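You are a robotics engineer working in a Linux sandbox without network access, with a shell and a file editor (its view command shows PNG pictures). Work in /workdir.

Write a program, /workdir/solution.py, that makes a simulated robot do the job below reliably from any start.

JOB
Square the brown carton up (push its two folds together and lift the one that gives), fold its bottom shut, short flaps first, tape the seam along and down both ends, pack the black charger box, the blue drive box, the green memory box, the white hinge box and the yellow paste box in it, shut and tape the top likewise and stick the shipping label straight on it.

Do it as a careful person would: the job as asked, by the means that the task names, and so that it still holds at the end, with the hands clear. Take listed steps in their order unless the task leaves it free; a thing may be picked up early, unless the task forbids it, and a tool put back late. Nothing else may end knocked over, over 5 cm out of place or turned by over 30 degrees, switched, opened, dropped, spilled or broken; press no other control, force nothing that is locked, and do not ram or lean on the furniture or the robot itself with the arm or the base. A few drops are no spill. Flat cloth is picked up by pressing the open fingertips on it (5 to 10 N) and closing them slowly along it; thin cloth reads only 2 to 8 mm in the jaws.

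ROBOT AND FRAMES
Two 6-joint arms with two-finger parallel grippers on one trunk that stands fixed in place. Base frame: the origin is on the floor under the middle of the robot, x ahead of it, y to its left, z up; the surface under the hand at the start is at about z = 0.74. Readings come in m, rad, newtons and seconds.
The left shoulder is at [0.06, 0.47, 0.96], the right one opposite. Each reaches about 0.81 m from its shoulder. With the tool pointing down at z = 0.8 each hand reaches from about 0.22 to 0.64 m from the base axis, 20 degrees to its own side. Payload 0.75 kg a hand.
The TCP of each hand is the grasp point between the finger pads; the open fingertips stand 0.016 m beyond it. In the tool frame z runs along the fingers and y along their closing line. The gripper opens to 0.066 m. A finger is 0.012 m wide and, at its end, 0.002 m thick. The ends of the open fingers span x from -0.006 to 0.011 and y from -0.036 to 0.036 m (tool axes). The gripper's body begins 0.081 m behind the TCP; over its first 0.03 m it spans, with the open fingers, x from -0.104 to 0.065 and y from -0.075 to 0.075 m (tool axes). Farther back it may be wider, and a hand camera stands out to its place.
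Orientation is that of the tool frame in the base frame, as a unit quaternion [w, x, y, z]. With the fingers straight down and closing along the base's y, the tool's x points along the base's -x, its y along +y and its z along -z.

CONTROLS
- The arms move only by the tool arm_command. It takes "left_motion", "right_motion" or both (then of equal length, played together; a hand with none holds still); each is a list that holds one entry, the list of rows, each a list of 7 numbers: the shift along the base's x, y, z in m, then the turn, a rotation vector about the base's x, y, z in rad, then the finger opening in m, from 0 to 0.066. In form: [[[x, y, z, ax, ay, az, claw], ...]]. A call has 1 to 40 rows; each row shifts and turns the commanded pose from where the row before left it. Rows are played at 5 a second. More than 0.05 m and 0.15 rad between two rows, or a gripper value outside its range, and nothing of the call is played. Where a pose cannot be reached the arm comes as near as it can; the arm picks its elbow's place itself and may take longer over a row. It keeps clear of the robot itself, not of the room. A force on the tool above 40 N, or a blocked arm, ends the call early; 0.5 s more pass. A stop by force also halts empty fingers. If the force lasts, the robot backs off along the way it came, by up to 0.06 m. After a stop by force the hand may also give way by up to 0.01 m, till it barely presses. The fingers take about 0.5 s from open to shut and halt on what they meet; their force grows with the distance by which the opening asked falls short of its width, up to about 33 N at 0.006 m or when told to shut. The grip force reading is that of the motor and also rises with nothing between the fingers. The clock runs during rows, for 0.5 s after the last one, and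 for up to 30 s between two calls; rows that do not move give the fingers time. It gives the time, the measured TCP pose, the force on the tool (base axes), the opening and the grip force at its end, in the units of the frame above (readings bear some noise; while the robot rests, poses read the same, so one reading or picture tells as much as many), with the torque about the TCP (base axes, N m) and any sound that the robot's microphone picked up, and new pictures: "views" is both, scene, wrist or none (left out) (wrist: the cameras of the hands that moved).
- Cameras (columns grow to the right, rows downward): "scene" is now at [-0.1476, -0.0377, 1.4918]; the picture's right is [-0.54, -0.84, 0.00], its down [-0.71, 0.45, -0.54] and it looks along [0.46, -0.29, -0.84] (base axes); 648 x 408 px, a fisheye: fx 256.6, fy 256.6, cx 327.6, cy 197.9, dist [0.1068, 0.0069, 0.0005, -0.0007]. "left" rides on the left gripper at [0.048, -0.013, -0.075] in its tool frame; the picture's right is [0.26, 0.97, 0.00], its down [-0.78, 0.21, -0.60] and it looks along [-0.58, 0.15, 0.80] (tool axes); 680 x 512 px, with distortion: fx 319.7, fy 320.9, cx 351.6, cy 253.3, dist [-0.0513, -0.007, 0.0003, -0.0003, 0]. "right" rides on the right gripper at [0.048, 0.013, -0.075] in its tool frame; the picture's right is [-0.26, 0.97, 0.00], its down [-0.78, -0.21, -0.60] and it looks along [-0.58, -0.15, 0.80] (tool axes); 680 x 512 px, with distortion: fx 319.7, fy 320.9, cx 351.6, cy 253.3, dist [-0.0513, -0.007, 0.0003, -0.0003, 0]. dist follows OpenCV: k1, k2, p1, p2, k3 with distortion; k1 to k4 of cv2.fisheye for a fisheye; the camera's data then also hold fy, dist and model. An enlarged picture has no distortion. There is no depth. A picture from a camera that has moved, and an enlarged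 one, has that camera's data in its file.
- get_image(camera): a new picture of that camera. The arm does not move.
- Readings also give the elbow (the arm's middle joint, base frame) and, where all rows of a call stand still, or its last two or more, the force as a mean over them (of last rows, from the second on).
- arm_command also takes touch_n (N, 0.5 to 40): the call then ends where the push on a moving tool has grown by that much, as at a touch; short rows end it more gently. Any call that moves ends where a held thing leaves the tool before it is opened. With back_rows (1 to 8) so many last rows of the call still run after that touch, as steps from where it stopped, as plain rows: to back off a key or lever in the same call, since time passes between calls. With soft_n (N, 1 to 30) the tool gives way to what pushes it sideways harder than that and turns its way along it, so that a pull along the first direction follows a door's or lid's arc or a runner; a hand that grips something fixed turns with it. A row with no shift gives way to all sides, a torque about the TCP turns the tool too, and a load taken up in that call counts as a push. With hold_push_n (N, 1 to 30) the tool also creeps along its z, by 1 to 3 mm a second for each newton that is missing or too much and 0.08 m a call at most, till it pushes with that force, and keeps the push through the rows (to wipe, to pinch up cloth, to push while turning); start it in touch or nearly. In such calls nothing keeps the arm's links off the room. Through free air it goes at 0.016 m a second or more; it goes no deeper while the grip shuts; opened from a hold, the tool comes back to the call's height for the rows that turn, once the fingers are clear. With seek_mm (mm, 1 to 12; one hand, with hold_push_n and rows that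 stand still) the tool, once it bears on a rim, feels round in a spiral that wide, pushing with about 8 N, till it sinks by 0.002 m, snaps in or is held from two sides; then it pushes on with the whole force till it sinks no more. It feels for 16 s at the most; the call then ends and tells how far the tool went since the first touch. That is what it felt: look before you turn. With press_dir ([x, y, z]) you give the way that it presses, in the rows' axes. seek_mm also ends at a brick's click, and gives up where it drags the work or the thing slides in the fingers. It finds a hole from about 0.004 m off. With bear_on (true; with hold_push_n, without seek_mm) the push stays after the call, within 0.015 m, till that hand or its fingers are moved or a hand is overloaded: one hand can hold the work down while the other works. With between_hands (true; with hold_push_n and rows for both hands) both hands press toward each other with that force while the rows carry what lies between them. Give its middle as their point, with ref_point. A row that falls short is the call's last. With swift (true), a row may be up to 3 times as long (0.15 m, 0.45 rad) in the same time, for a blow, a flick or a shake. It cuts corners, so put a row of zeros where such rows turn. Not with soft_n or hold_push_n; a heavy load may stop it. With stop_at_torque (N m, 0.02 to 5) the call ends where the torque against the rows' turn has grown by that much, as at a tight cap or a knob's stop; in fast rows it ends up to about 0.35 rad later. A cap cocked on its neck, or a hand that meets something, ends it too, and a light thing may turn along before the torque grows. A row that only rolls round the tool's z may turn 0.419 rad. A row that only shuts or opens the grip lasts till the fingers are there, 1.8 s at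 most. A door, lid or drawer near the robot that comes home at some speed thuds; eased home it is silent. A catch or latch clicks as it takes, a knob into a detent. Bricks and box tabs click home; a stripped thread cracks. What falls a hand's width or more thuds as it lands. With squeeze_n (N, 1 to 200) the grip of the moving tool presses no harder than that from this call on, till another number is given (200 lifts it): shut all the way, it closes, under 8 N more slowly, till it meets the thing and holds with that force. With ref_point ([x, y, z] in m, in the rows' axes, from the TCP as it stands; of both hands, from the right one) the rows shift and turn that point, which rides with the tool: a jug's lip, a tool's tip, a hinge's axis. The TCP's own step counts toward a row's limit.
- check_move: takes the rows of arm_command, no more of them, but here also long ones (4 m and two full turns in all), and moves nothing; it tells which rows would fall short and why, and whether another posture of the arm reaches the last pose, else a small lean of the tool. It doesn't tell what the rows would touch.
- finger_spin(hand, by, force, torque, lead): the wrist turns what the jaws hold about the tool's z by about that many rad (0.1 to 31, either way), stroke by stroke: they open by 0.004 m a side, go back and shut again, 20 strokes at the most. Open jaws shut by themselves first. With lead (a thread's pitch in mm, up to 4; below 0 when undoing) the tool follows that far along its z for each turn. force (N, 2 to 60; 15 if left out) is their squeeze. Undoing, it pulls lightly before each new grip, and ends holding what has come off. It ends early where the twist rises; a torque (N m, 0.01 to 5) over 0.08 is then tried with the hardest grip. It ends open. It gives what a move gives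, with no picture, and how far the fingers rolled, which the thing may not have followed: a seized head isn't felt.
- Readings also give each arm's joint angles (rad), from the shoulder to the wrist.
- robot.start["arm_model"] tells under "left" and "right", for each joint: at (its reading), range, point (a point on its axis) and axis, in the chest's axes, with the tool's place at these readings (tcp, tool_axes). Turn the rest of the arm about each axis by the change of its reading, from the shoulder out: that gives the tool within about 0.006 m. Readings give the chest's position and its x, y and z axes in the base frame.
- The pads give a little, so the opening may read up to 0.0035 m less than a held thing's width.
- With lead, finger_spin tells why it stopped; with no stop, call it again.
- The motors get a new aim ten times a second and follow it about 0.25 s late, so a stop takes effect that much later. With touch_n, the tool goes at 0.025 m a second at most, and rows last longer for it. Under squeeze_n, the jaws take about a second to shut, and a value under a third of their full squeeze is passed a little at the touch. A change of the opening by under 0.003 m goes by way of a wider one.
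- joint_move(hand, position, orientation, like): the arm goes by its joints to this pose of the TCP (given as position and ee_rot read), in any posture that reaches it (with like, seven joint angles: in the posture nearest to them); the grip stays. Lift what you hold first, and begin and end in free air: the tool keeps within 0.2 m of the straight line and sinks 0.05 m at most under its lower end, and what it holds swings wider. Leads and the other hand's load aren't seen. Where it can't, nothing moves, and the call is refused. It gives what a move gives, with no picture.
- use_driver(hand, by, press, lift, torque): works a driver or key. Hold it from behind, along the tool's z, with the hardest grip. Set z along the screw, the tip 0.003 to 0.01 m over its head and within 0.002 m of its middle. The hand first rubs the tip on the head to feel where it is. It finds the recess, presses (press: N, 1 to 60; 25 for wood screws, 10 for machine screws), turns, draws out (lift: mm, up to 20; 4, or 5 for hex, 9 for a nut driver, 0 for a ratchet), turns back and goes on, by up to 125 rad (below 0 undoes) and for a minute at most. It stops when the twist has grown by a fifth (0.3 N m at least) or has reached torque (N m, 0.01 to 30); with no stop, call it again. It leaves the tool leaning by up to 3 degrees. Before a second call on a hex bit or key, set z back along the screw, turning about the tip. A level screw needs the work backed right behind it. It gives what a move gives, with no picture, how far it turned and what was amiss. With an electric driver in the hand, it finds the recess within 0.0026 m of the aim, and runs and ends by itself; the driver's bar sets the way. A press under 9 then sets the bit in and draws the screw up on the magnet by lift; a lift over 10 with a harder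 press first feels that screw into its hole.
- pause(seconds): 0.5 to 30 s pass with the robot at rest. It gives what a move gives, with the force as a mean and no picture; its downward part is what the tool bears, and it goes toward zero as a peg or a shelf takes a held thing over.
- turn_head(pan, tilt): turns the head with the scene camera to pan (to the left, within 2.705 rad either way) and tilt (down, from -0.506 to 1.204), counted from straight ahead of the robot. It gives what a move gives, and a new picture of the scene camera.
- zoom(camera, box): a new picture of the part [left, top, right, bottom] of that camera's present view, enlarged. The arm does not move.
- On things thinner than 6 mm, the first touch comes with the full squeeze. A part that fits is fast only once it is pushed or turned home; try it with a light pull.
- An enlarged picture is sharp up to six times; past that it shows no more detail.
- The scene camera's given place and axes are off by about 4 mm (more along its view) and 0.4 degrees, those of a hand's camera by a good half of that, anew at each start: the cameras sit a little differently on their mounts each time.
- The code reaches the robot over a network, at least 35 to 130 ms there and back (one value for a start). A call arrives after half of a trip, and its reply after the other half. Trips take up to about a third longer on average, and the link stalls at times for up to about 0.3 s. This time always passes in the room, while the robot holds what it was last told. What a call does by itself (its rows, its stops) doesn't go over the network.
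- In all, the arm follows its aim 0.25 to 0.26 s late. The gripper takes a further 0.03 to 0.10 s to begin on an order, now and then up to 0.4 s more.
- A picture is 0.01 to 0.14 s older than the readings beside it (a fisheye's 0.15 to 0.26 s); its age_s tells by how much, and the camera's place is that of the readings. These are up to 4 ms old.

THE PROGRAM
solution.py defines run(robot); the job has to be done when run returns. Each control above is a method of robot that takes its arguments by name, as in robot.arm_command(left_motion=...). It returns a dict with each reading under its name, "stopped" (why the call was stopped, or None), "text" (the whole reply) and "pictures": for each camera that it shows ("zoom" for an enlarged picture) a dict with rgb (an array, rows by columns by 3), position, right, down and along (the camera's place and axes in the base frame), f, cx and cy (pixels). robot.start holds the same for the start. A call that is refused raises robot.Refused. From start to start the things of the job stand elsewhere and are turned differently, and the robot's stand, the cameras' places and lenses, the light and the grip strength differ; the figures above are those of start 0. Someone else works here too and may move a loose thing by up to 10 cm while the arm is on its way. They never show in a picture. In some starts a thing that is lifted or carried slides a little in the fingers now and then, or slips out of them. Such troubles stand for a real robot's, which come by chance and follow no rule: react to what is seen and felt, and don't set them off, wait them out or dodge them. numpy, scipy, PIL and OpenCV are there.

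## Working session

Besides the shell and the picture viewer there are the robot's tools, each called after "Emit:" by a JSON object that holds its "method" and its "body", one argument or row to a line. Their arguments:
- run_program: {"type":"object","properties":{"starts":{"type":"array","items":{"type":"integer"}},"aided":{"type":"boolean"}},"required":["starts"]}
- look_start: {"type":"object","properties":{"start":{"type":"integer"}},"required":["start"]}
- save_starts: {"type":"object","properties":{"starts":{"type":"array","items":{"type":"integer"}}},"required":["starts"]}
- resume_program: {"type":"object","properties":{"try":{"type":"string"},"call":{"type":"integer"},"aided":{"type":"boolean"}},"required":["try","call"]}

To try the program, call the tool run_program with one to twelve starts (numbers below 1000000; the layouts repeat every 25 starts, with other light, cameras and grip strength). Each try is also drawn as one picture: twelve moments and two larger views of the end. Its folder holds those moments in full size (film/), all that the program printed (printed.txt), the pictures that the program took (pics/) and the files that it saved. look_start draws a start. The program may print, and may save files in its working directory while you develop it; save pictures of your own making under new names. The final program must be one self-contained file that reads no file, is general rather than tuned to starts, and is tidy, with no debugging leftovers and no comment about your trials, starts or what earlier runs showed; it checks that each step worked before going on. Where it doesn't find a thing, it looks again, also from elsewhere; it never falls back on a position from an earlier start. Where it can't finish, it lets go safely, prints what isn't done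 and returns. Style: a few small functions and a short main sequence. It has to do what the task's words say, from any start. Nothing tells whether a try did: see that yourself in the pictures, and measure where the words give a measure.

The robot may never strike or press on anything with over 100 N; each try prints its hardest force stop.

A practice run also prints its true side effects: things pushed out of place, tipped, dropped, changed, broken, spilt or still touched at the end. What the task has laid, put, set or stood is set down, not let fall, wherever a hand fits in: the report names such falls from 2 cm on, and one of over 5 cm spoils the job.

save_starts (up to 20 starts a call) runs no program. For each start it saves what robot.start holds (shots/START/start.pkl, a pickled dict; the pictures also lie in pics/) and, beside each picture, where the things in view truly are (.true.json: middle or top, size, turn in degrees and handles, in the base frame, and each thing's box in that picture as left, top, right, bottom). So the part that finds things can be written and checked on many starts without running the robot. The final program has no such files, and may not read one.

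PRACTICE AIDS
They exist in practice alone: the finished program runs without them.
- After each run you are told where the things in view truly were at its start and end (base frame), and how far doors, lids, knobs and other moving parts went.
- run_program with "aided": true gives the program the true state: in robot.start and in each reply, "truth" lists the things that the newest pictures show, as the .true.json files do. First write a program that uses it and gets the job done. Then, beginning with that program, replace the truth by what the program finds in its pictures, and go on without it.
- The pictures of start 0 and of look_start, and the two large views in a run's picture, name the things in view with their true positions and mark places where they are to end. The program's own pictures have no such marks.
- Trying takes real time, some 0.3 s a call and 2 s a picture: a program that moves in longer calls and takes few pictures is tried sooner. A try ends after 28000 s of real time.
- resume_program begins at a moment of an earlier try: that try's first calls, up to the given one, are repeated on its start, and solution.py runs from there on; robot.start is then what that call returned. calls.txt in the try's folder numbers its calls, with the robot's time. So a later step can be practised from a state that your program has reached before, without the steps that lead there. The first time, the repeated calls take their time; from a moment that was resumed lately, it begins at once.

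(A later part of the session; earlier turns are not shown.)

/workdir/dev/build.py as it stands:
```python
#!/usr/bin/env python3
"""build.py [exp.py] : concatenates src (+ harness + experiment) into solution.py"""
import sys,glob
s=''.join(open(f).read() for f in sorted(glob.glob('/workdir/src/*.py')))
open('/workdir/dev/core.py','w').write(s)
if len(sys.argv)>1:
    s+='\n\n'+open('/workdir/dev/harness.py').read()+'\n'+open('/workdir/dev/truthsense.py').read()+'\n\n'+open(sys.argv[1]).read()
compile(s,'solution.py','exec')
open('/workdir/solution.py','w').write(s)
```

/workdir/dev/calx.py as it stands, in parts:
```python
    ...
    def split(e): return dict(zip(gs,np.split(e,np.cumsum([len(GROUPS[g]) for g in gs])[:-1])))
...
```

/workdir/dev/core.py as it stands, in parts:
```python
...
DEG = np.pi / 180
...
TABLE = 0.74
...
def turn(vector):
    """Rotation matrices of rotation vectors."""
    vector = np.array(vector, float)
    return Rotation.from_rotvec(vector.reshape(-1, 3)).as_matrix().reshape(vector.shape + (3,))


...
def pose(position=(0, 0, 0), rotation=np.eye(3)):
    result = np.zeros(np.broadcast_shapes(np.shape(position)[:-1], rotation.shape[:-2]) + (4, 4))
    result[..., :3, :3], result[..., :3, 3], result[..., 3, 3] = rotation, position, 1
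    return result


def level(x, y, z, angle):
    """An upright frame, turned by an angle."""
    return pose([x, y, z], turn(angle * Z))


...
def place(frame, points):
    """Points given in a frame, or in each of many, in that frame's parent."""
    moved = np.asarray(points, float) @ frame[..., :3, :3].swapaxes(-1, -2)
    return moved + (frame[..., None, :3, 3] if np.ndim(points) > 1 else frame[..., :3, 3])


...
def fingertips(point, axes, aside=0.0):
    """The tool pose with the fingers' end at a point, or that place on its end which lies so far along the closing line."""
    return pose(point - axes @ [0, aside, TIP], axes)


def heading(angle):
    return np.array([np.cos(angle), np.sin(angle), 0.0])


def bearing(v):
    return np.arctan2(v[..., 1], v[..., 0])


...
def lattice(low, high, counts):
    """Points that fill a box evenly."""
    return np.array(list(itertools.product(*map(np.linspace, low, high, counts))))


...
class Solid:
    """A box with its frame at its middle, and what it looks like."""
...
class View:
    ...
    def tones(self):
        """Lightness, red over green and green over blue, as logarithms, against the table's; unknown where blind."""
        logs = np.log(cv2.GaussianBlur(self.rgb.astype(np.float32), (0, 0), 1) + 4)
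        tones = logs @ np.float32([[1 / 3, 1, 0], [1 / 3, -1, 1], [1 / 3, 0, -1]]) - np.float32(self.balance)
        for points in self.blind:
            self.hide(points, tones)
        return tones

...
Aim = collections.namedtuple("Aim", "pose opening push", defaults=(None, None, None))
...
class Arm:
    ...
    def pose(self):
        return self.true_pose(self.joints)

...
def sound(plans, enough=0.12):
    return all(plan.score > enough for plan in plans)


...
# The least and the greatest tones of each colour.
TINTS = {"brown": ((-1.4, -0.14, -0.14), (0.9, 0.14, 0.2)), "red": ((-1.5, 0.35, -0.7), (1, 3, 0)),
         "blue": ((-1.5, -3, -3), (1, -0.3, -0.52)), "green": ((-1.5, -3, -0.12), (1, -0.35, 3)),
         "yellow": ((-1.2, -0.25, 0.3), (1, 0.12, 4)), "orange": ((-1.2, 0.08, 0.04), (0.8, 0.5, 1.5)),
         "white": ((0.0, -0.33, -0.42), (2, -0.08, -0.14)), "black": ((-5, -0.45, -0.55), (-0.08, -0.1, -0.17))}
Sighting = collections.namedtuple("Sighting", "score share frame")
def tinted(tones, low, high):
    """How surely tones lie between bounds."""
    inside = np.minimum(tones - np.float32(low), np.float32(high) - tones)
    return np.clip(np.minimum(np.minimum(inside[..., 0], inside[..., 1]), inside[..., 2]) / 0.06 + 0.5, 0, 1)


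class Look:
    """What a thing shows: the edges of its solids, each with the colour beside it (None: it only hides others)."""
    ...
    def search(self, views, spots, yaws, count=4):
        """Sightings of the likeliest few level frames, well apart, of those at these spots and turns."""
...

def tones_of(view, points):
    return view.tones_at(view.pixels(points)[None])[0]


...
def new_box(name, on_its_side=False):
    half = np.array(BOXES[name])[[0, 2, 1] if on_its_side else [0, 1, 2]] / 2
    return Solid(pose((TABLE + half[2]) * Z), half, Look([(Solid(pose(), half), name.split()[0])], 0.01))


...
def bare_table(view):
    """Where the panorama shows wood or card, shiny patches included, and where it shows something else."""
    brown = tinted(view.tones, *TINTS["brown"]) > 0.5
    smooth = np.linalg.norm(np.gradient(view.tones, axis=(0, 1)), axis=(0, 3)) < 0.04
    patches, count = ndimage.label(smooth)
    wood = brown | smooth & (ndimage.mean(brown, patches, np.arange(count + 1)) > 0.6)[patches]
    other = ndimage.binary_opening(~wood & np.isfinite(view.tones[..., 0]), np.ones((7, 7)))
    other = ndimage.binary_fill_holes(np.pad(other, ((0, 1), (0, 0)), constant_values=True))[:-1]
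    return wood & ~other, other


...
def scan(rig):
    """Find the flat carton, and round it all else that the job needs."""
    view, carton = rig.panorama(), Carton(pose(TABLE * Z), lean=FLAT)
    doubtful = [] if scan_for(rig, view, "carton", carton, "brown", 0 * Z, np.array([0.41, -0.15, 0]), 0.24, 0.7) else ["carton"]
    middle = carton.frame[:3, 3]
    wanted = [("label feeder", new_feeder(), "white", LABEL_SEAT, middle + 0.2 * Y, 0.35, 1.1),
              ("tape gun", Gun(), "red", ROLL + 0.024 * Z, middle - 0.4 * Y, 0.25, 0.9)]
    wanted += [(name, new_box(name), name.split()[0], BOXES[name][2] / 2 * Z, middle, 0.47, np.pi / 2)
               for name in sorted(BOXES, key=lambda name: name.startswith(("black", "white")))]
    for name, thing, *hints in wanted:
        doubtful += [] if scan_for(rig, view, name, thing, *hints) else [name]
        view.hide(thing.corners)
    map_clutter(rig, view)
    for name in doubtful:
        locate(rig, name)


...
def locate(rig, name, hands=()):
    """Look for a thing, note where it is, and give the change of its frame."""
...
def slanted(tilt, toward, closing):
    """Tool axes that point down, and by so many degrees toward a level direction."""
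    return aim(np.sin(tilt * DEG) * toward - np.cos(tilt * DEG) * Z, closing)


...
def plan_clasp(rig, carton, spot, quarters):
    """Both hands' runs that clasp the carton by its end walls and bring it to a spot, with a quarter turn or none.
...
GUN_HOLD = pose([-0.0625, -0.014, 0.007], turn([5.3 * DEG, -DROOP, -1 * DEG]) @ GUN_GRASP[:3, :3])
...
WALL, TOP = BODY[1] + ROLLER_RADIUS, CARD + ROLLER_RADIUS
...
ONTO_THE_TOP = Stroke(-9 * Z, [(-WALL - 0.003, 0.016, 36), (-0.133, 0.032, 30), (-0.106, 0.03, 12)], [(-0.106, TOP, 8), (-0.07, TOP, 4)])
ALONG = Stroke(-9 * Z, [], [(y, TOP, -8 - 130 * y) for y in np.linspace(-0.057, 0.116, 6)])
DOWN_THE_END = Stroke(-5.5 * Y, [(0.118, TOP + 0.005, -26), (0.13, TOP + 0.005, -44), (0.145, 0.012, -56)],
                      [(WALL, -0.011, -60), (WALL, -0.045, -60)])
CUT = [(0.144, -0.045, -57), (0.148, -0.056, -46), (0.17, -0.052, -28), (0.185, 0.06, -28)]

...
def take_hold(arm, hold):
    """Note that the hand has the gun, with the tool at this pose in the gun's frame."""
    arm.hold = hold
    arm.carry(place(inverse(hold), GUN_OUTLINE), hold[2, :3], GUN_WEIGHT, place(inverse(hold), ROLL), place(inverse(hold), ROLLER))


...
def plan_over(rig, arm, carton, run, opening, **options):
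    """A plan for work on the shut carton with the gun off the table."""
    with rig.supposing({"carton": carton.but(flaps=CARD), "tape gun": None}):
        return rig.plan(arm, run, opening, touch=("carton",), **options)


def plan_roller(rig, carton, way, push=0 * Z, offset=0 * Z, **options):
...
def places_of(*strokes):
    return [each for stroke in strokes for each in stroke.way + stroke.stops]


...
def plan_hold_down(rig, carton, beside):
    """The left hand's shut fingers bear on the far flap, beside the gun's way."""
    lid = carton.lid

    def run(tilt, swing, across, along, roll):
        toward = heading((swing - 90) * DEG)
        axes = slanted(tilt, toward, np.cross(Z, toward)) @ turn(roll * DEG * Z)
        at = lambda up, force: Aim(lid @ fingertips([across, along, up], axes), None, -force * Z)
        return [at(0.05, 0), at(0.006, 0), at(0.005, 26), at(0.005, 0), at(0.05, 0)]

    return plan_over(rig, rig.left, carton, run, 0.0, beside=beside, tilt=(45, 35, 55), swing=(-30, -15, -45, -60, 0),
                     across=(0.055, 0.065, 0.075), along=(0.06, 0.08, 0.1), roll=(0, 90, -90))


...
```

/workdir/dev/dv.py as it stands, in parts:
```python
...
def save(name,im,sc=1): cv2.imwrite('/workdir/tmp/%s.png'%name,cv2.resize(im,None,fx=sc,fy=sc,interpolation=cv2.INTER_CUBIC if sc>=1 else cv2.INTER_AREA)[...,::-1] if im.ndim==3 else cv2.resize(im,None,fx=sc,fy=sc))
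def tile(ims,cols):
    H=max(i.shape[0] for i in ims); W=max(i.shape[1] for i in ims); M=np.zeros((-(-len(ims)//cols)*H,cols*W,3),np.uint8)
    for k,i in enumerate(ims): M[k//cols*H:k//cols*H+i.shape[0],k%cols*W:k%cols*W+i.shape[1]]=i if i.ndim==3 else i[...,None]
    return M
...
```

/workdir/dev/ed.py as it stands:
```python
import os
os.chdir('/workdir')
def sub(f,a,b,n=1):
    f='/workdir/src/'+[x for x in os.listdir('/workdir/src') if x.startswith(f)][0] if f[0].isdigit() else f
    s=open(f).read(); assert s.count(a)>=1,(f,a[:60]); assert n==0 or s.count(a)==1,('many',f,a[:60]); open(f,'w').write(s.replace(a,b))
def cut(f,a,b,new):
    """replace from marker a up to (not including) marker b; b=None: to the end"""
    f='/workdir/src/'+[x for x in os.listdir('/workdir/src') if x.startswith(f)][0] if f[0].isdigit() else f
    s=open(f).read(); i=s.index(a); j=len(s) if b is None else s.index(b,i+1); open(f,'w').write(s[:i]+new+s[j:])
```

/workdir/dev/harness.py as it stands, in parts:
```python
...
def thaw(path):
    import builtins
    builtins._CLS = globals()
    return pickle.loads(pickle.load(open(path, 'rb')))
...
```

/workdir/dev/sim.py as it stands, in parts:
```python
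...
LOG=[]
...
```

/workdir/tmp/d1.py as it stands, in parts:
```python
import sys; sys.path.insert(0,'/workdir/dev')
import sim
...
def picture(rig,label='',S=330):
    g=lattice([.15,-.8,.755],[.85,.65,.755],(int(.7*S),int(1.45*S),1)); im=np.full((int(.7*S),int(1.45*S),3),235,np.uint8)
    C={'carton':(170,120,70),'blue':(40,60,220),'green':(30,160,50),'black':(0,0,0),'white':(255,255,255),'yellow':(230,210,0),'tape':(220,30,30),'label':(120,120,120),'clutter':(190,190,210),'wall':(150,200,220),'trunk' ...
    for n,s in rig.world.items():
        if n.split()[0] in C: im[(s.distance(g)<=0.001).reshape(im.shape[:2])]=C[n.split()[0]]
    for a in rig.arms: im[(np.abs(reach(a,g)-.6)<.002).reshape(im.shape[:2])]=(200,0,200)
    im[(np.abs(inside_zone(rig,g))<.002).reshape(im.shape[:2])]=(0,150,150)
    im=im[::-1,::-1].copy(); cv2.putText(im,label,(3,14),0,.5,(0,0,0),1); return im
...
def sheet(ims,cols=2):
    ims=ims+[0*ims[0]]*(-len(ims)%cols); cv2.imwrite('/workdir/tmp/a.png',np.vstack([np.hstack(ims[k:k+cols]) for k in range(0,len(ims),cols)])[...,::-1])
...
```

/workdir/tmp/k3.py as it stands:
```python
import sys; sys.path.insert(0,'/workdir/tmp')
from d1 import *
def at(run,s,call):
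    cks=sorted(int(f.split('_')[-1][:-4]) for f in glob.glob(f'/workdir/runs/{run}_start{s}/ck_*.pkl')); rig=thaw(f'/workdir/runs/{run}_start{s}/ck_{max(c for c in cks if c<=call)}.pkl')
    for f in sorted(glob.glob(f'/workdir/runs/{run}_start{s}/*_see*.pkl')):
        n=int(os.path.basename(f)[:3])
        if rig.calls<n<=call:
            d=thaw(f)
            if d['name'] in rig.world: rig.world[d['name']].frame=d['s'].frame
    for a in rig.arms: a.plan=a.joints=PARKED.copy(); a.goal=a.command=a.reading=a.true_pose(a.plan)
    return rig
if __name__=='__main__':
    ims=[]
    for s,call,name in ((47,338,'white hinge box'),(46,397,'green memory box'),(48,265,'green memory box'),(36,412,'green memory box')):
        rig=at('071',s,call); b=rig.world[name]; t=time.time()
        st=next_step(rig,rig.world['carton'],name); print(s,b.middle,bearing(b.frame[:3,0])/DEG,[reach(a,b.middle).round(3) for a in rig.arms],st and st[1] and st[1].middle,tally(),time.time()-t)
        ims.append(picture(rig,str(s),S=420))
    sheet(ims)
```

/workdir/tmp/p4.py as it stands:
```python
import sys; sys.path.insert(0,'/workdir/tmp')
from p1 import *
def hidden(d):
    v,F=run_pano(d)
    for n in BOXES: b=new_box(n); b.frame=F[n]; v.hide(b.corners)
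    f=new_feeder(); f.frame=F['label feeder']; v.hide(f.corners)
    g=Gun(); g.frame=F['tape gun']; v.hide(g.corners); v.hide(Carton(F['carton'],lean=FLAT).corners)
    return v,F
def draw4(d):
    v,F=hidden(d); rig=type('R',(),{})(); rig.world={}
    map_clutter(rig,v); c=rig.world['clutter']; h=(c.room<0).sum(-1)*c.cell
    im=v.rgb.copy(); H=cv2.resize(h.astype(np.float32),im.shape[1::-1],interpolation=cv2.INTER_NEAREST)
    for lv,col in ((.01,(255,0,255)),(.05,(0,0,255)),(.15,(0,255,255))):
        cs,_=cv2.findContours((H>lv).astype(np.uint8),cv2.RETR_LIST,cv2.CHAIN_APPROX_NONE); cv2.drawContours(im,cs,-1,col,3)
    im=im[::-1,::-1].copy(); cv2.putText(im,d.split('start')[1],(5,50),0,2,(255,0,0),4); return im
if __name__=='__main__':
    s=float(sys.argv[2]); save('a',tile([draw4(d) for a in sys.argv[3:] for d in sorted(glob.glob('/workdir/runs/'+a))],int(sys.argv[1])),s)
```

View /workdir/tmp/a.png

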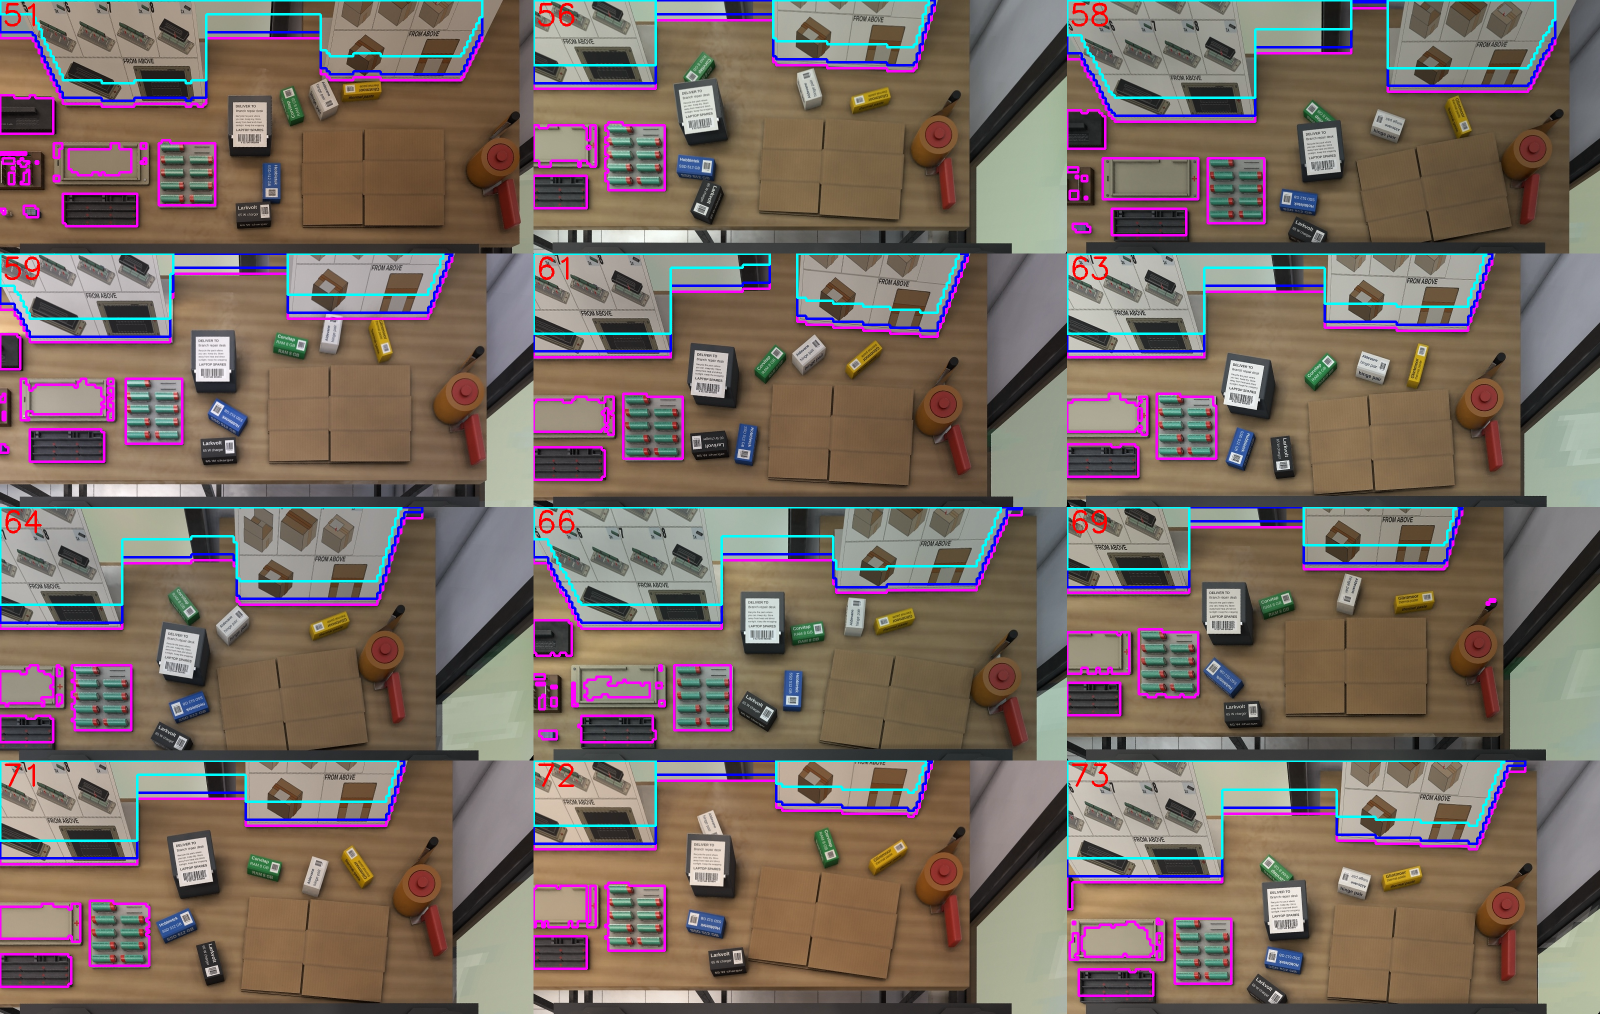

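```bash
cd /workdir; cat > tmp/p5.py <<'EOF'
import sys; sys.path.insert(0,'/workdir/tmp')
from p4 import *
def bare_table(view):
    brown = tinted(view.tones, (-1.4, -0.07, -0.14), (0.9, 0.14, 0.2)) > 0.5
    smooth = np.linalg.norm(np.gradient(view.tones, axis=(0, 1)), axis=(0, 3)) < 0.04
    patches, count = ndimage.label(smooth)
    wood = brown | smooth & (ndimage.mean(brown, patches, np.arange(count + 1)) > 0.6)[patches]
    other = ndimage.binary_opening(~wood & np.isfinite(view.tones[..., 0]), np.ones((7, 7)))
    other = ndimage.binary_fill_holes(np.pad(other, ((0, 1), (0, 0)), constant_values=True))[:-1]
    return wood & ~other, other
import dv; dv.bare_table=bare_table
if __name__=='__main__':
    s=float(sys.argv[2]); save('a',tile([draw4(d) for a in sys.argv[3:] for d in sorted(glob.glob('/workdir/runs/'+a))],int(sys.argv[1])),s)
EOF
python3 tmp/p5.py 3 0.5 '073_start*'
```

```text
(no output)
```

View /workdir/tmp/a.png

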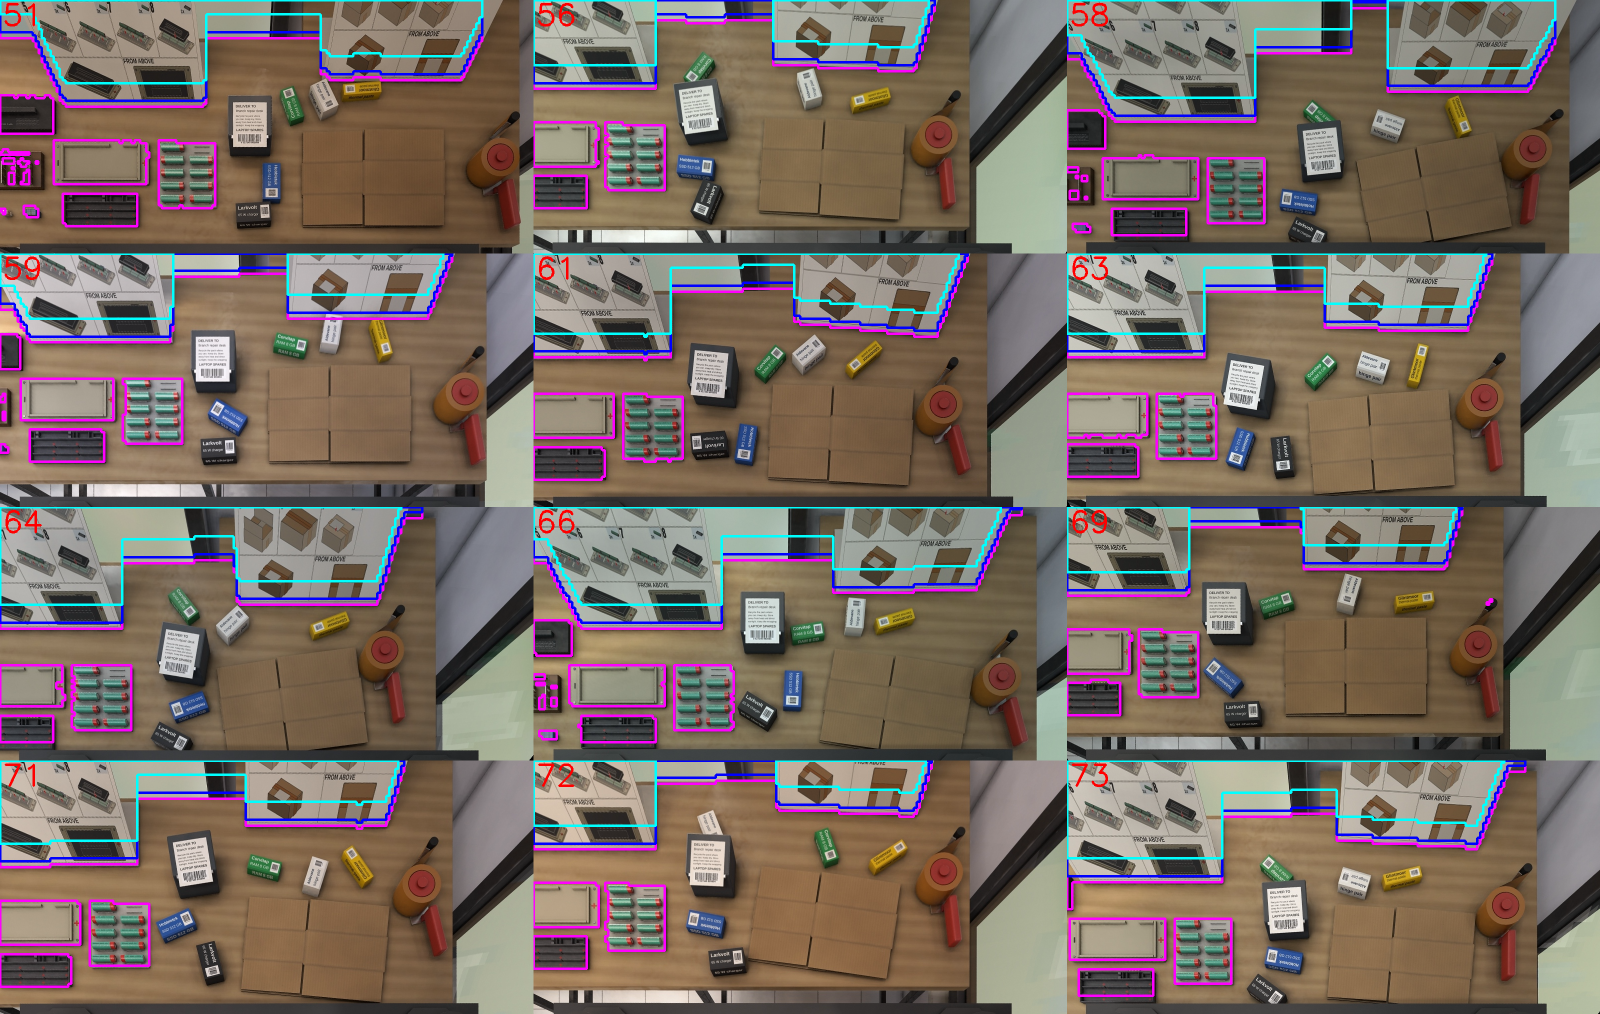

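```bash
cd /workdir; python3 tmp/p5.py 4 0.36 '07[01]_start*'
```

```text
(no output)
```

View /workdir/tmp/a.png

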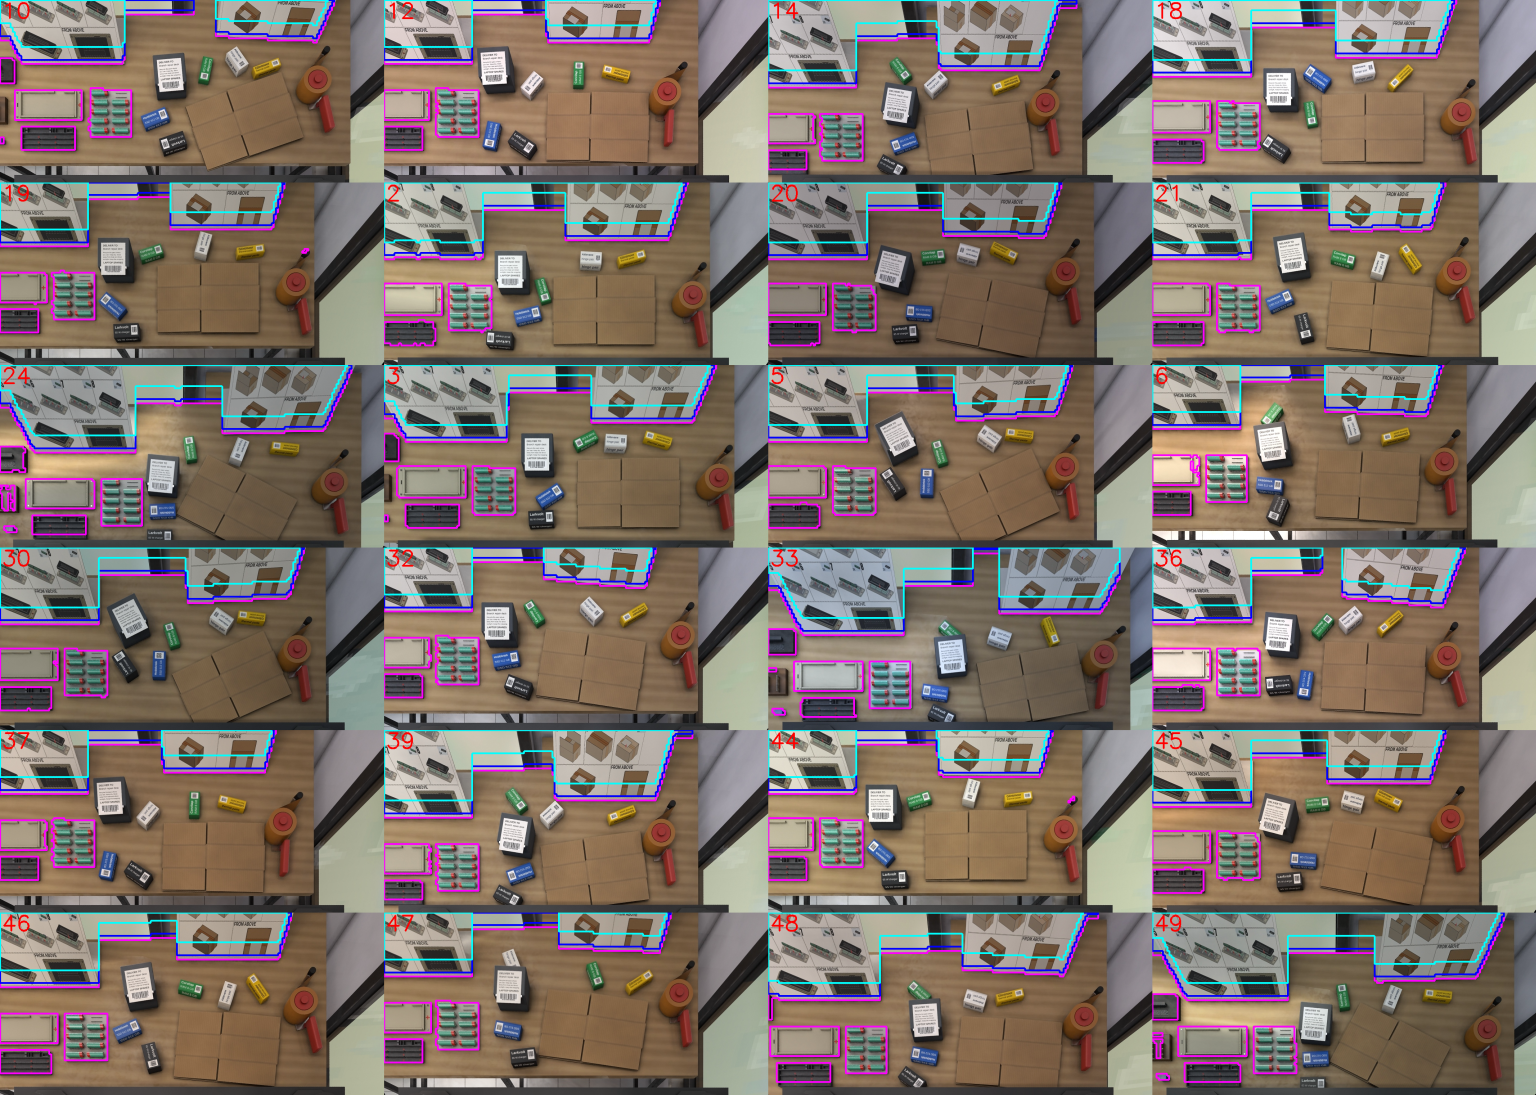

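```bash
cd /workdir; cat tmp/d1.py | head -60; cat > tmp/e1.py <<'EOF'
import sys; sys.path.insert(0,'/workdir/dev')
from ed import *
sub('50','''    """Where the panorama shows wood or card, shiny patches included, and where it shows something else."""
    brown = tinted(view.tones, *TINTS["brown"]) > 0.5
''','''    """Where the panorama shows wood, shiny patches included, and where it shows something else."""
    brown = tinted(view.tones, *TINTS["wood"]) > 0.5
''')
sub('35','''TINTS = {"brown": ((-1.4, -0.14, -0.14), (0.9, 0.14, 0.2)), "red": ((-1.5, 0.35, -0.7), (1, 3, 0)),
         "blue": ((-1.5, -3, -3), (1, -0.3, -0.52)), "green": ((-1.5, -3, -0.12), (1, -0.35, 3)),
''','''TINTS = {"brown": ((-1.4, -0.14, -0.14), (0.9, 0.14, 0.2)), "wood": ((-1.4, -0.07, -0.14), (0.9, 0.14, 0.2)),
         "red": ((-1.5, 0.35, -0.7), (1, 3, 0)),
         "blue": ((-1.5, -3, -3), (1, -0.3, -0.52)), "green": ((-1.5, -3, -0.12), (1, -0.35, 3)),
''')
sub('35','''def tones_of(view, points):''','''class BoxLook(Look):
    """A box shows its colour on its top, too; but for the white one, the print takes up part of that."""

    def __init__(self, half, tint):
        super().__init__([(Solid(pose(), half), tint)], 0.01)
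        self.top, self.tint = lattice(half * [-0.8, -0.75, 1], half * [0.8, 0.75, 1], (12, 6, 1)), tint

    def judge(self, views, frame, width=0.0015):
        found = np.hstack([tinted(tones_of(view, place(frame, self.top)), *TINTS[self.tint]) for view in views])
        filled = (np.nansum(found) + 8) / (np.isfinite(found).sum() + 8) / (0.88 if self.tint == "white" else 0.6)
        return Sighting(*min(1, filled) ** 2 * np.array(super().judge(views, frame, width)[:2]), frame)


def tones_of(view, points):''')
sub('40','Look([(Solid(pose(), half), name.split()[0])], 0.01))','BoxLook(half, name.split()[0]))')
sub('50','''    for name in doubtful:
        locate(rig, name)
''','''    behind = rig.world["label feeder"].middle + 0.1 * heading(bearing(rig.world["label feeder"].middle - view.eye))
    for name in doubtful:
        try:
            locate(rig, name)
        except Failed:
            rig.world[name].frame[:2, 3] = behind[:2]
            locate(rig, name)
''')
EOF
python3 tmp/e1.py; python3 dev/build.py
cat > tmp/h1.py <<'EOF'
import sys; sys.path.insert(0,'/workdir/tmp')
from k3 import *
import d1, dv
def hold(rig,carton,beside,opening,**ch):
    lid=carton.lid
    def run(tilt, swing, across, along, roll):
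        toward = heading((swing - 90) * DEG)
        axes = slanted(tilt, toward, np.cross(Z, toward)) @ turn(roll * DEG * Z)
        at = lambda up, force: Aim(lid @ fingertips([across, along, up], axes), None, -force * Z)
        return [at(0.05, 0), at(0.005, 26)]
    return plan_over(rig, rig.left, carton, run, opening, beside=beside, **ch)
for s in (59,63,61,51):
    ck=sorted(int(f.split('_')[-1][:-4]) for f in glob.glob(f'/workdir/runs/073_start{s}/ck_*.pkl'))
    rig=thaw(f'/workdir/runs/073_start{s}/ck_{ck[4]}.pkl'); c=rig.world['carton']; take_hold(rig.right,GUN_HOLD)
    print(s,rig.step,c.frame[:2,3],bearing(c.frame[:3,0])/DEG)
    for nm,way in (('all',places_of(ALONG, DOWN_THE_END) + CUT),('wall',places_of(DOWN_THE_END) + CUT)):
        b=plan_roller(rig,c,way)
        for op in (0,0.05):
            out=[]
            for along in (-0.06,-0.03,0,0.03,0.06,0.08):
                p=hold(rig,c,b,op,tilt=(45,35,55),swing=(-30,-15,-45,-60,-75),across=(0.055,0.065,0.075) if op==0 else (0.055,0.065),along=(along,),roll=(0,90,-90) if op==0 else (0,180))
                out.append('%.2f:%.2f %s'%(along,p.score,[p.choice[k] for k in ('tilt','swing','across','roll')]))
            print('  ',nm,op,*out)
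EOF
python3 tmp/h1.py 2>&1 | grep -v ^plan
```

```text
import sys; sys.path.insert(0,'/workdir/dev')
import sim
from sim import *
def load(i,k):
    rig=layout(i); rig.world=thaw(f'/workdir/tmp/dry/w{i}_{k}.pkl'); return rig
def picture(rig,label='',S=330):
    g=lattice([.15,-.8,.755],[.85,.65,.755],(int(.7*S),int(1.45*S),1)); im=np.full((int(.7*S),int(1.45*S),3),235,np.uint8)
    C={'carton':(170,120,70),'blue':(40,60,220),'green':(30,160,50),'black':(0,0,0),'white':(255,255,255),'yellow':(230,210,0),'tape':(220,30,30),'label':(120,120,120),'clutter':(190,190,210),'wall':(150,200,220),'trunk':(90,90,90)}
    for n,s in rig.world.items():
        if n.split()[0] in C: im[(s.distance(g)<=0.001).reshape(im.shape[:2])]=C[n.split()[0]]
    for a in rig.arms: im[(np.abs(reach(a,g)-.6)<.002).reshape(im.shape[:2])]=(200,0,200)
    im[(np.abs(inside_zone(rig,g))<.002).reshape(im.shape[:2])]=(0,150,150)
    im=im[::-1,::-1].copy(); cv2.putText(im,label,(3,14),0,.5,(0,0,0),1); return im
def tally():
    c=collections.Counter((a[1].split('.')[0].replace('plan_',''),a[2][0],a[5].split('@')[0]) for a in LOG if a[0]=='plan' and a[3]<.15); LOG.clear(); return c.most_common(7)
def sheet(ims,cols=2):
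    ims=ims+[0*ims[0]]*(-len(ims)%cols); cv2.imwrite('/workdir/tmp/a.png',np.vstack([np.hstack(ims[k:k+cols]) for k in range(0,len(ims),cols)])[...,::-1])
if __name__=='__main__':
    sheet([picture(load(*map(int,a.split('_'))),a) for a in sys.argv[1:]])
59 4 [ 0.399 -0.218] 33.37402620964777
   all 0 -0.06:-3.54 [55, -15, 0.055, 0] -0.03:-1.79 [55, -15, 0.055, 0] 0.00:-0.24 [55, -15, 0.055, 0] 0.03:0.35 [55, -30, 0.075, -90] 0.06:0.35 [55, -45, 0.055, -90] 0.08:0.69 [55, -45, 0.075, -90]
   all 0.05 -0.06:-3.54 [55, -15, 0.055, 0] -0.03:-1.79 [55, -15, 0.055, 0] 0.00:-0.25 [55, -15, 0.055, 0] 0.03:-0.10 [55, -30, 0.065, 0] 0.06:0.23 [55, -45, 0.065, 0] 0.08:0.22 [55, -45, 0.065, 0]
   wall 0 -0.06:-3.54 [55, -15, 0.055, 0] -0.03:-1.79 [55, -15, 0.055, 0] 0.00:-0.24 [55, -15, 0.055, 0] 0.03:0.35 [55, -30, 0.075, -90] 0.06:0.35 [55, -45, 0.055, -90] 0.08:0.70 [55, -45, 0.065, -90]
   wall 0.05 -0.06:-3.54 [55, -15, 0.055, 0] -0.03:-1.79 [55, -15, 0.055, 0] 0.00:-0.24 [55, -15, 0.055, 0] 0.03:-0.10 [55, -30, 0.065, 0] 0.06:0.29 [55, -45, 0.065, 0] 0.08:0.28 [55, -45, 0.065, 0]
63 4 [ 0.409 -0.218] 33.279325684194966
   all 0 -0.06:-4.14 [55, -15, 0.055, 0] -0.03:-2.39 [55, -15, 0.055, 0] 0.00:-0.64 [55, -15, 0.055, 0] 0.03:-0.13 [55, -15, 0.065, 0] 0.06:0.33 [55, -30, 0.075, -90] 0.08:0.59 [55, -45, 0.065, -90]
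   all 0.05 -0.06:-4.14 [55, -15, 0.055, 0] -0.03:-2.39 [55, -15, 0.055, 0] 0.00:-0.64 [55, -15, 0.055, 0] 0.03:-0.24 [55, -15, 0.065, 0] 0.06:-0.10 [55, -30, 0.065, 180] 0.08:0.22 [55, -45, 0.065, 0]
   wall 0 -0.06:-4.14 [55, -15, 0.055, 0] -0.03:-2.39 [55, -15, 0.055, 0] 0.00:-0.64 [55, -15, 0.055, 0] 0.03:-0.13 [55, -15, 0.065, 0] 0.06:0.33 [55, -30, 0.075, -90] 0.08:0.59 [55, -45, 0.065, -90]
   wall 0.05 -0.06:-4.14 [55, -15, 0.055, 0] -0.03:-2.39 [55, -15, 0.055, 0] 0.00:-0.64 [55, -15, 0.055, 0] 0.03:-0.13 [55, -15, 0.065, 0] 0.06:-0.10 [55, -30, 0.065, 180] 0.08:0.27 [55, -45, 0.065, 0]
61 4 [ 0.403 -0.225] 33.30327314494995
   all 0 -0.06:-4.05 [55, -15, 0.055, 0] -0.03:-2.30 [55, -15, 0.055, 0] 0.00:-0.55 [55, -15, 0.055, 0] 0.03:0.03 [55, -30, 0.065, -90] 0.06:0.33 [55, -30, 0.075, -90] 0.08:0.68 [55, -45, 0.075, 0]
   all 0.05 -0.06:-4.05 [55, -15, 0.055, 0] -0.03:-2.30 [55, -15, 0.055, 0] 0.00:-0.55 [55, -15, 0.055, 0] 0.03:-0.10 [55, -30, 0.065, 0] 0.06:-0.08 [55, -30, 0.065, 180] 0.08:0.21 [55, -45, 0.065, 0]
   wall 0 -0.06:-4.05 [55, -15, 0.055, 0] -0.03:-2.30 [55, -15, 0.055, 0] 0.00:-0.55 [55, -15, 0.055, 0] 0.03:0.03 [55, -30, 0.065, -90] 0.06:0.33 [55, -30, 0.075, -90] 0.08:0.69 [55, -45, 0.065, -90]
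   wall 0.05 -0.06:-4.05 [55, -15, 0.055, 0] -0.03:-2.30 [55, -15, 0.055, 0] 0.00:-0.55 [55, -15, 0.055, 0] 0.03:-0.10 [55, -30, 0.065, 0] 0.06:-0.08 [55, -30, 0.065, 180] 0.08:0.27 [55, -45, 0.065, 0]
51 4 [ 0.396 -0.219] 33.39117739601216
   all 0 -0.06:-3.91 [55, -15, 0.055, 0] -0.03:-2.16 [55, -15, 0.055, 0] 0.00:-0.41 [55, -15, 0.055, 0] 0.03:0.09 [55, -30, 0.065, -90] 0.06:0.33 [55, -30, 0.075, -90] 0.08:0.69 [55, -45, 0.075, -90]
   all 0.05 -0.06:-3.91 [55, -15, 0.055, 0] -0.03:-2.16 [55, -15, 0.055, 0] 0.00:-0.41 [55, -15, 0.055, 0] 0.03:-0.11 [55, -30, 0.065, 0] 0.06:0.00 [55, -45, 0.065, 0] 0.08:0.22 [55, -45, 0.065, 0]
   wall 0 -0.06:-3.91 [55, -15, 0.055, 0] -0.03:-2.16 [55, -15, 0.055, 0] 0.00:-0.41 [55, -15, 0.055, 0] 0.03:0.09 [55, -30, 0.065, -90] 0.06:0.33 [55, -30, 0.075, -90] 0.08:0.70 [55, -45, 0.065, -90]
   wall 0.05 -0.06:-3.91 [55, -15, 0.055, 0] -0.03:-2.16 [55, -15, 0.055, 0] 0.00:-0.41 [55, -15, 0.055, 0] 0.03:-0.11 [55, -30, 0.065, 0] 0.06:0.07 [55, -45, 0.055, 0] 0.08:0.27 [55, -45, 0.065, 0]
```

```bash
cd /workdir; cat > tmp/e2.py <<'EOF'
import sys; sys.path.insert(0,'/workdir/dev')
from ed import *
sub('70','''    return plan_over(rig, rig.left, carton, run, 0.0, beside=beside, tilt=(45, 35, 55), swing=(-30, -15, -45, -60, 0),
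                     across=(0.055, 0.065, 0.075), along=(0.06, 0.08, 0.1), roll=(0, 90, -90))
''','''    search = functools.partial(plan_over, rig, rig.left, carton, run, 0.0, beside=beside, tilt=(45, 35, 55),
                               swing=(-30, -15, -45, -60, 0), roll=(0, 90, -90))
    plan = search(across=(0.06,), along=(0.06, 0.07))
    return plan if sound([plan], 0.2) else search(across=(0.055, 0.065, 0.075), along=(0.06, 0.08, 0.1))
''')
sub('70','''    """The left hand's shut fingers bear on the far flap, beside the gun's way."""''','''    """The left hand's shut fingers bear on the far flap, beside the gun's way; the nearer its middle, the less the carton turns."""''')
sub('70','np.linspace(-0.057, 0.116, 6)','np.linspace(-0.047, 0.116, 6)')
sub('70','[(WALL, -0.011, -60), (WALL, -0.045, -60)])','[(WALL, -0.013, -60), (WALL, -0.05, -60)])')
sub('70','CUT = [(0.144, -0.045, -57), (0.148, -0.056, -46), (0.17, -0.052, -28), (0.185, 0.06, -28)]','CUT = [(0.144, -0.05, -57), (0.148, -0.058, -46), (0.17, -0.054, -28), (0.185, 0.06, -28)]')
EOF
python3 tmp/e2.py; python3 dev/build.py
cat > tmp/h2.py <<'EOF'
import sys; sys.path.insert(0,'/workdir/tmp')
from k3 import *
import d1, dv, sim
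rig=at('073',59,9999); c=rig.world['carton']; print(rig.step,c.frame[:2,3],bearing(c.frame[:3,0])/DEG)
for spot in [c.frame, level(.4,-.22,TABLE,33*DEG), level(.4,-.22,TABLE,10*DEG)]:
  for q in (0,1):
    LOG.clear(); print(q,[round(p.score,2) for p in plan_clasp(rig,c,spot,q)],[a[4:] for a in LOG if a[0]=='plan'])
sheet([picture(rig,S=500)],1)
EOF
python3 tmp/h2.py 2>&1; sed -n 1,60p dev/sim.py
```

```text
5 [ 0.457 -0.217] 57.63367868777766
0 [np.float64(1.61), -0.21, 0.93] [({}, 'white'), ({'lean': 43, 'round_': -70}, 'q5@0%'), ({'first': 25, 'last': 30}, 'q2@22%')]
1 [np.float64(2.07), -0.21, 0.11] [({}, 'white'), ({'lean': 43, 'round_': -70}, 'q5@0%'), ({'first': -15, 'last': 30}, 'link/trunk@7%')]
0 [np.float64(1.64), -0.21, 0.85] [({}, 'white'), ({'lean': 43, 'round_': -70}, 'q5@0%'), ({'first': 25, 'last': 18}, 'q6@84%')]
1 [np.float64(1.37), -0.21, 0.11] [({}, 'trunk'), ({'lean': 43, 'round_': -70}, 'q5@0%'), ({'first': -15, 'last': 30}, 'link/trunk@7%')]
0 [np.float64(1.63), -0.21, 0.84] [({}, 'white'), ({'lean': 43, 'round_': -70}, 'q5@0%'), ({'first': 25, 'last': 18}, 'sing@55%')]
1 [np.float64(2.16), -0.21, 0.1] [({}, 'trunk'), ({'lean': 43, 'round_': -70}, 'q5@0%'), ({'first': -15, 'last': 18}, 'link/trunk@7%')]
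"""offline kinematic stand-in: from sim import *; rig=layout(i)"""
import sys,glob,json,pickle,builtins,os,types,time
_src=''.join(open(f).read() for f in sorted(glob.glob('/workdir/src/*.py')))+open('/workdir/dev/harness.py').read()+open('/workdir/dev/truthsense.py').read()
exec(compile(_src,'core','exec'),globals())
LOG=[]
STARTS=[i for i in range(25) if i!=19]
def note(*a): LOG.append(a)
def keep(*a,**k): pass
snap=checkpoint=wz=probe=witness=stage=keep
def _fake(self,control,**k):
    self.calls=getattr(self,'calls',0)+1
    for a in self.arms:
        a.joints=a.plan; a.reading=a.command; a.width=a.opening+(0 if not len(a.carried) else .02 if a.opening==0 else .006)
        if sys._getframe(3).f_code.co_name=='take_gun' and a.opening==0: a.width=.02
        if a.name+'_motion' in k: self.t=getattr(self,'t',0)+(0.2*len(k[a.name+'_motion'][0])+0.6)/sum('_motion' in x for x in k)
    self.heard='rip'
    return {'stopped':None,'text':''}
Rig.call=_fake
_row=Arm.row
def _checked(self,aim):
    before=self.plan; r=_row(self,aim); q,sp=self.posture(aim.pose,self.plan)
    m=min(15*sp,(q-self.limits[0]).min(),(self.limits[1]-q).min(),0.9-np.abs(q-before).max())
    if m<0.02: LOG.append(('ROW',self.name,round(m,2),sys._getframe(3).f_code.co_name))
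    return r
Arm.row=_checked
def locate(rig,name,hands=()): return np.eye(4)
def find_lean(rig,carton): carton.lean=0
def find_hold(rig,play): pass
def bare_places(c,v): return []
Rig.look=lambda s,a:None
def pack_view(v): pass
def find_folds(rig,carton,numbers): return [90]
def find_carton(rig,expected,former): rig.world['carton']=expected; return True
def tape_shows(rig,carton): return True
Rig.survey=lambda self,p:None
def tones_of(v,p): return np.tile([1,-.2,-.3],(len(p),1))
def find_label(rig,carton): return Sighting(1,float(hasattr(rig.left,'hold')),label_place(carton))
def layout(i):
    rig=Rig(types.SimpleNamespace(start=pickle.load(open(f'/workdir/shots/{i}/start.pkl','rb'))))
    for a in rig.arms: a.plan=a.joints=PARKED.copy(); a.goal=a.command=a.reading=a.true_pose(a.plan)
    rig.world,rig.zone=thaw(f'/workdir/tmp/world{i}.pkl'); LOG.clear()
    return rig
_plan=Rig.plan
def _why(self,arm,make,opening,touch=(),beside=None,onward=False,**ch):
    p=_plan(self,arm,make,opening,touch,beside,onward,**ch); q=p.postures
    if not WHY: LOG[-1]=LOG[-1]+('',); return p
    R={'q%d'%(j+1):np.minimum(q[:,j]-arm.limits[0,j],arm.limits[1,j]-q[:,j])/0.25 for j in range(6)}
    R['sing']=(q[:,4]*np.sign(q[0,4])-0.1)/0.25
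    R['jump']=np.r_[0.8-np.abs(np.diff(q,axis=0)).max(-1),1]/0.25
    poses=densified(np.array([[arm.goal]*onward+[a.pose for a in p.run if a.pose is not None]]))[0]
    R['reach']=(15*arm.solve(poses,q[0])[1]-0.05)/0.25
    links,body,ends=arm.outline(q,opening); n=len(q)
    for k,s in self.world.items():
        k2=k[:5]
        R['link/'+k2]=(s.distance(links).reshape(n,-1).min(1)-0.04)/0.025; R['body/'+k2]=s.distance(body).reshape(n,-1).min(1)/0.025
        if k not in touch: R['end/'+k2]=s.distance(ends).reshape(n,-1).min(1)/0.025
    c=self.clearance(arm,q,opening,touch,beside)/0.025
    k=min(R,key=lambda k:R[k].min()); why='%s@%.0f%%'%(k,100*R[k].argmin()/len(R[k])) if R[k].min()<c+1e-6 else 'other'
    LOG[-1]=LOG[-1]+(why,); return p
WHY=True
```

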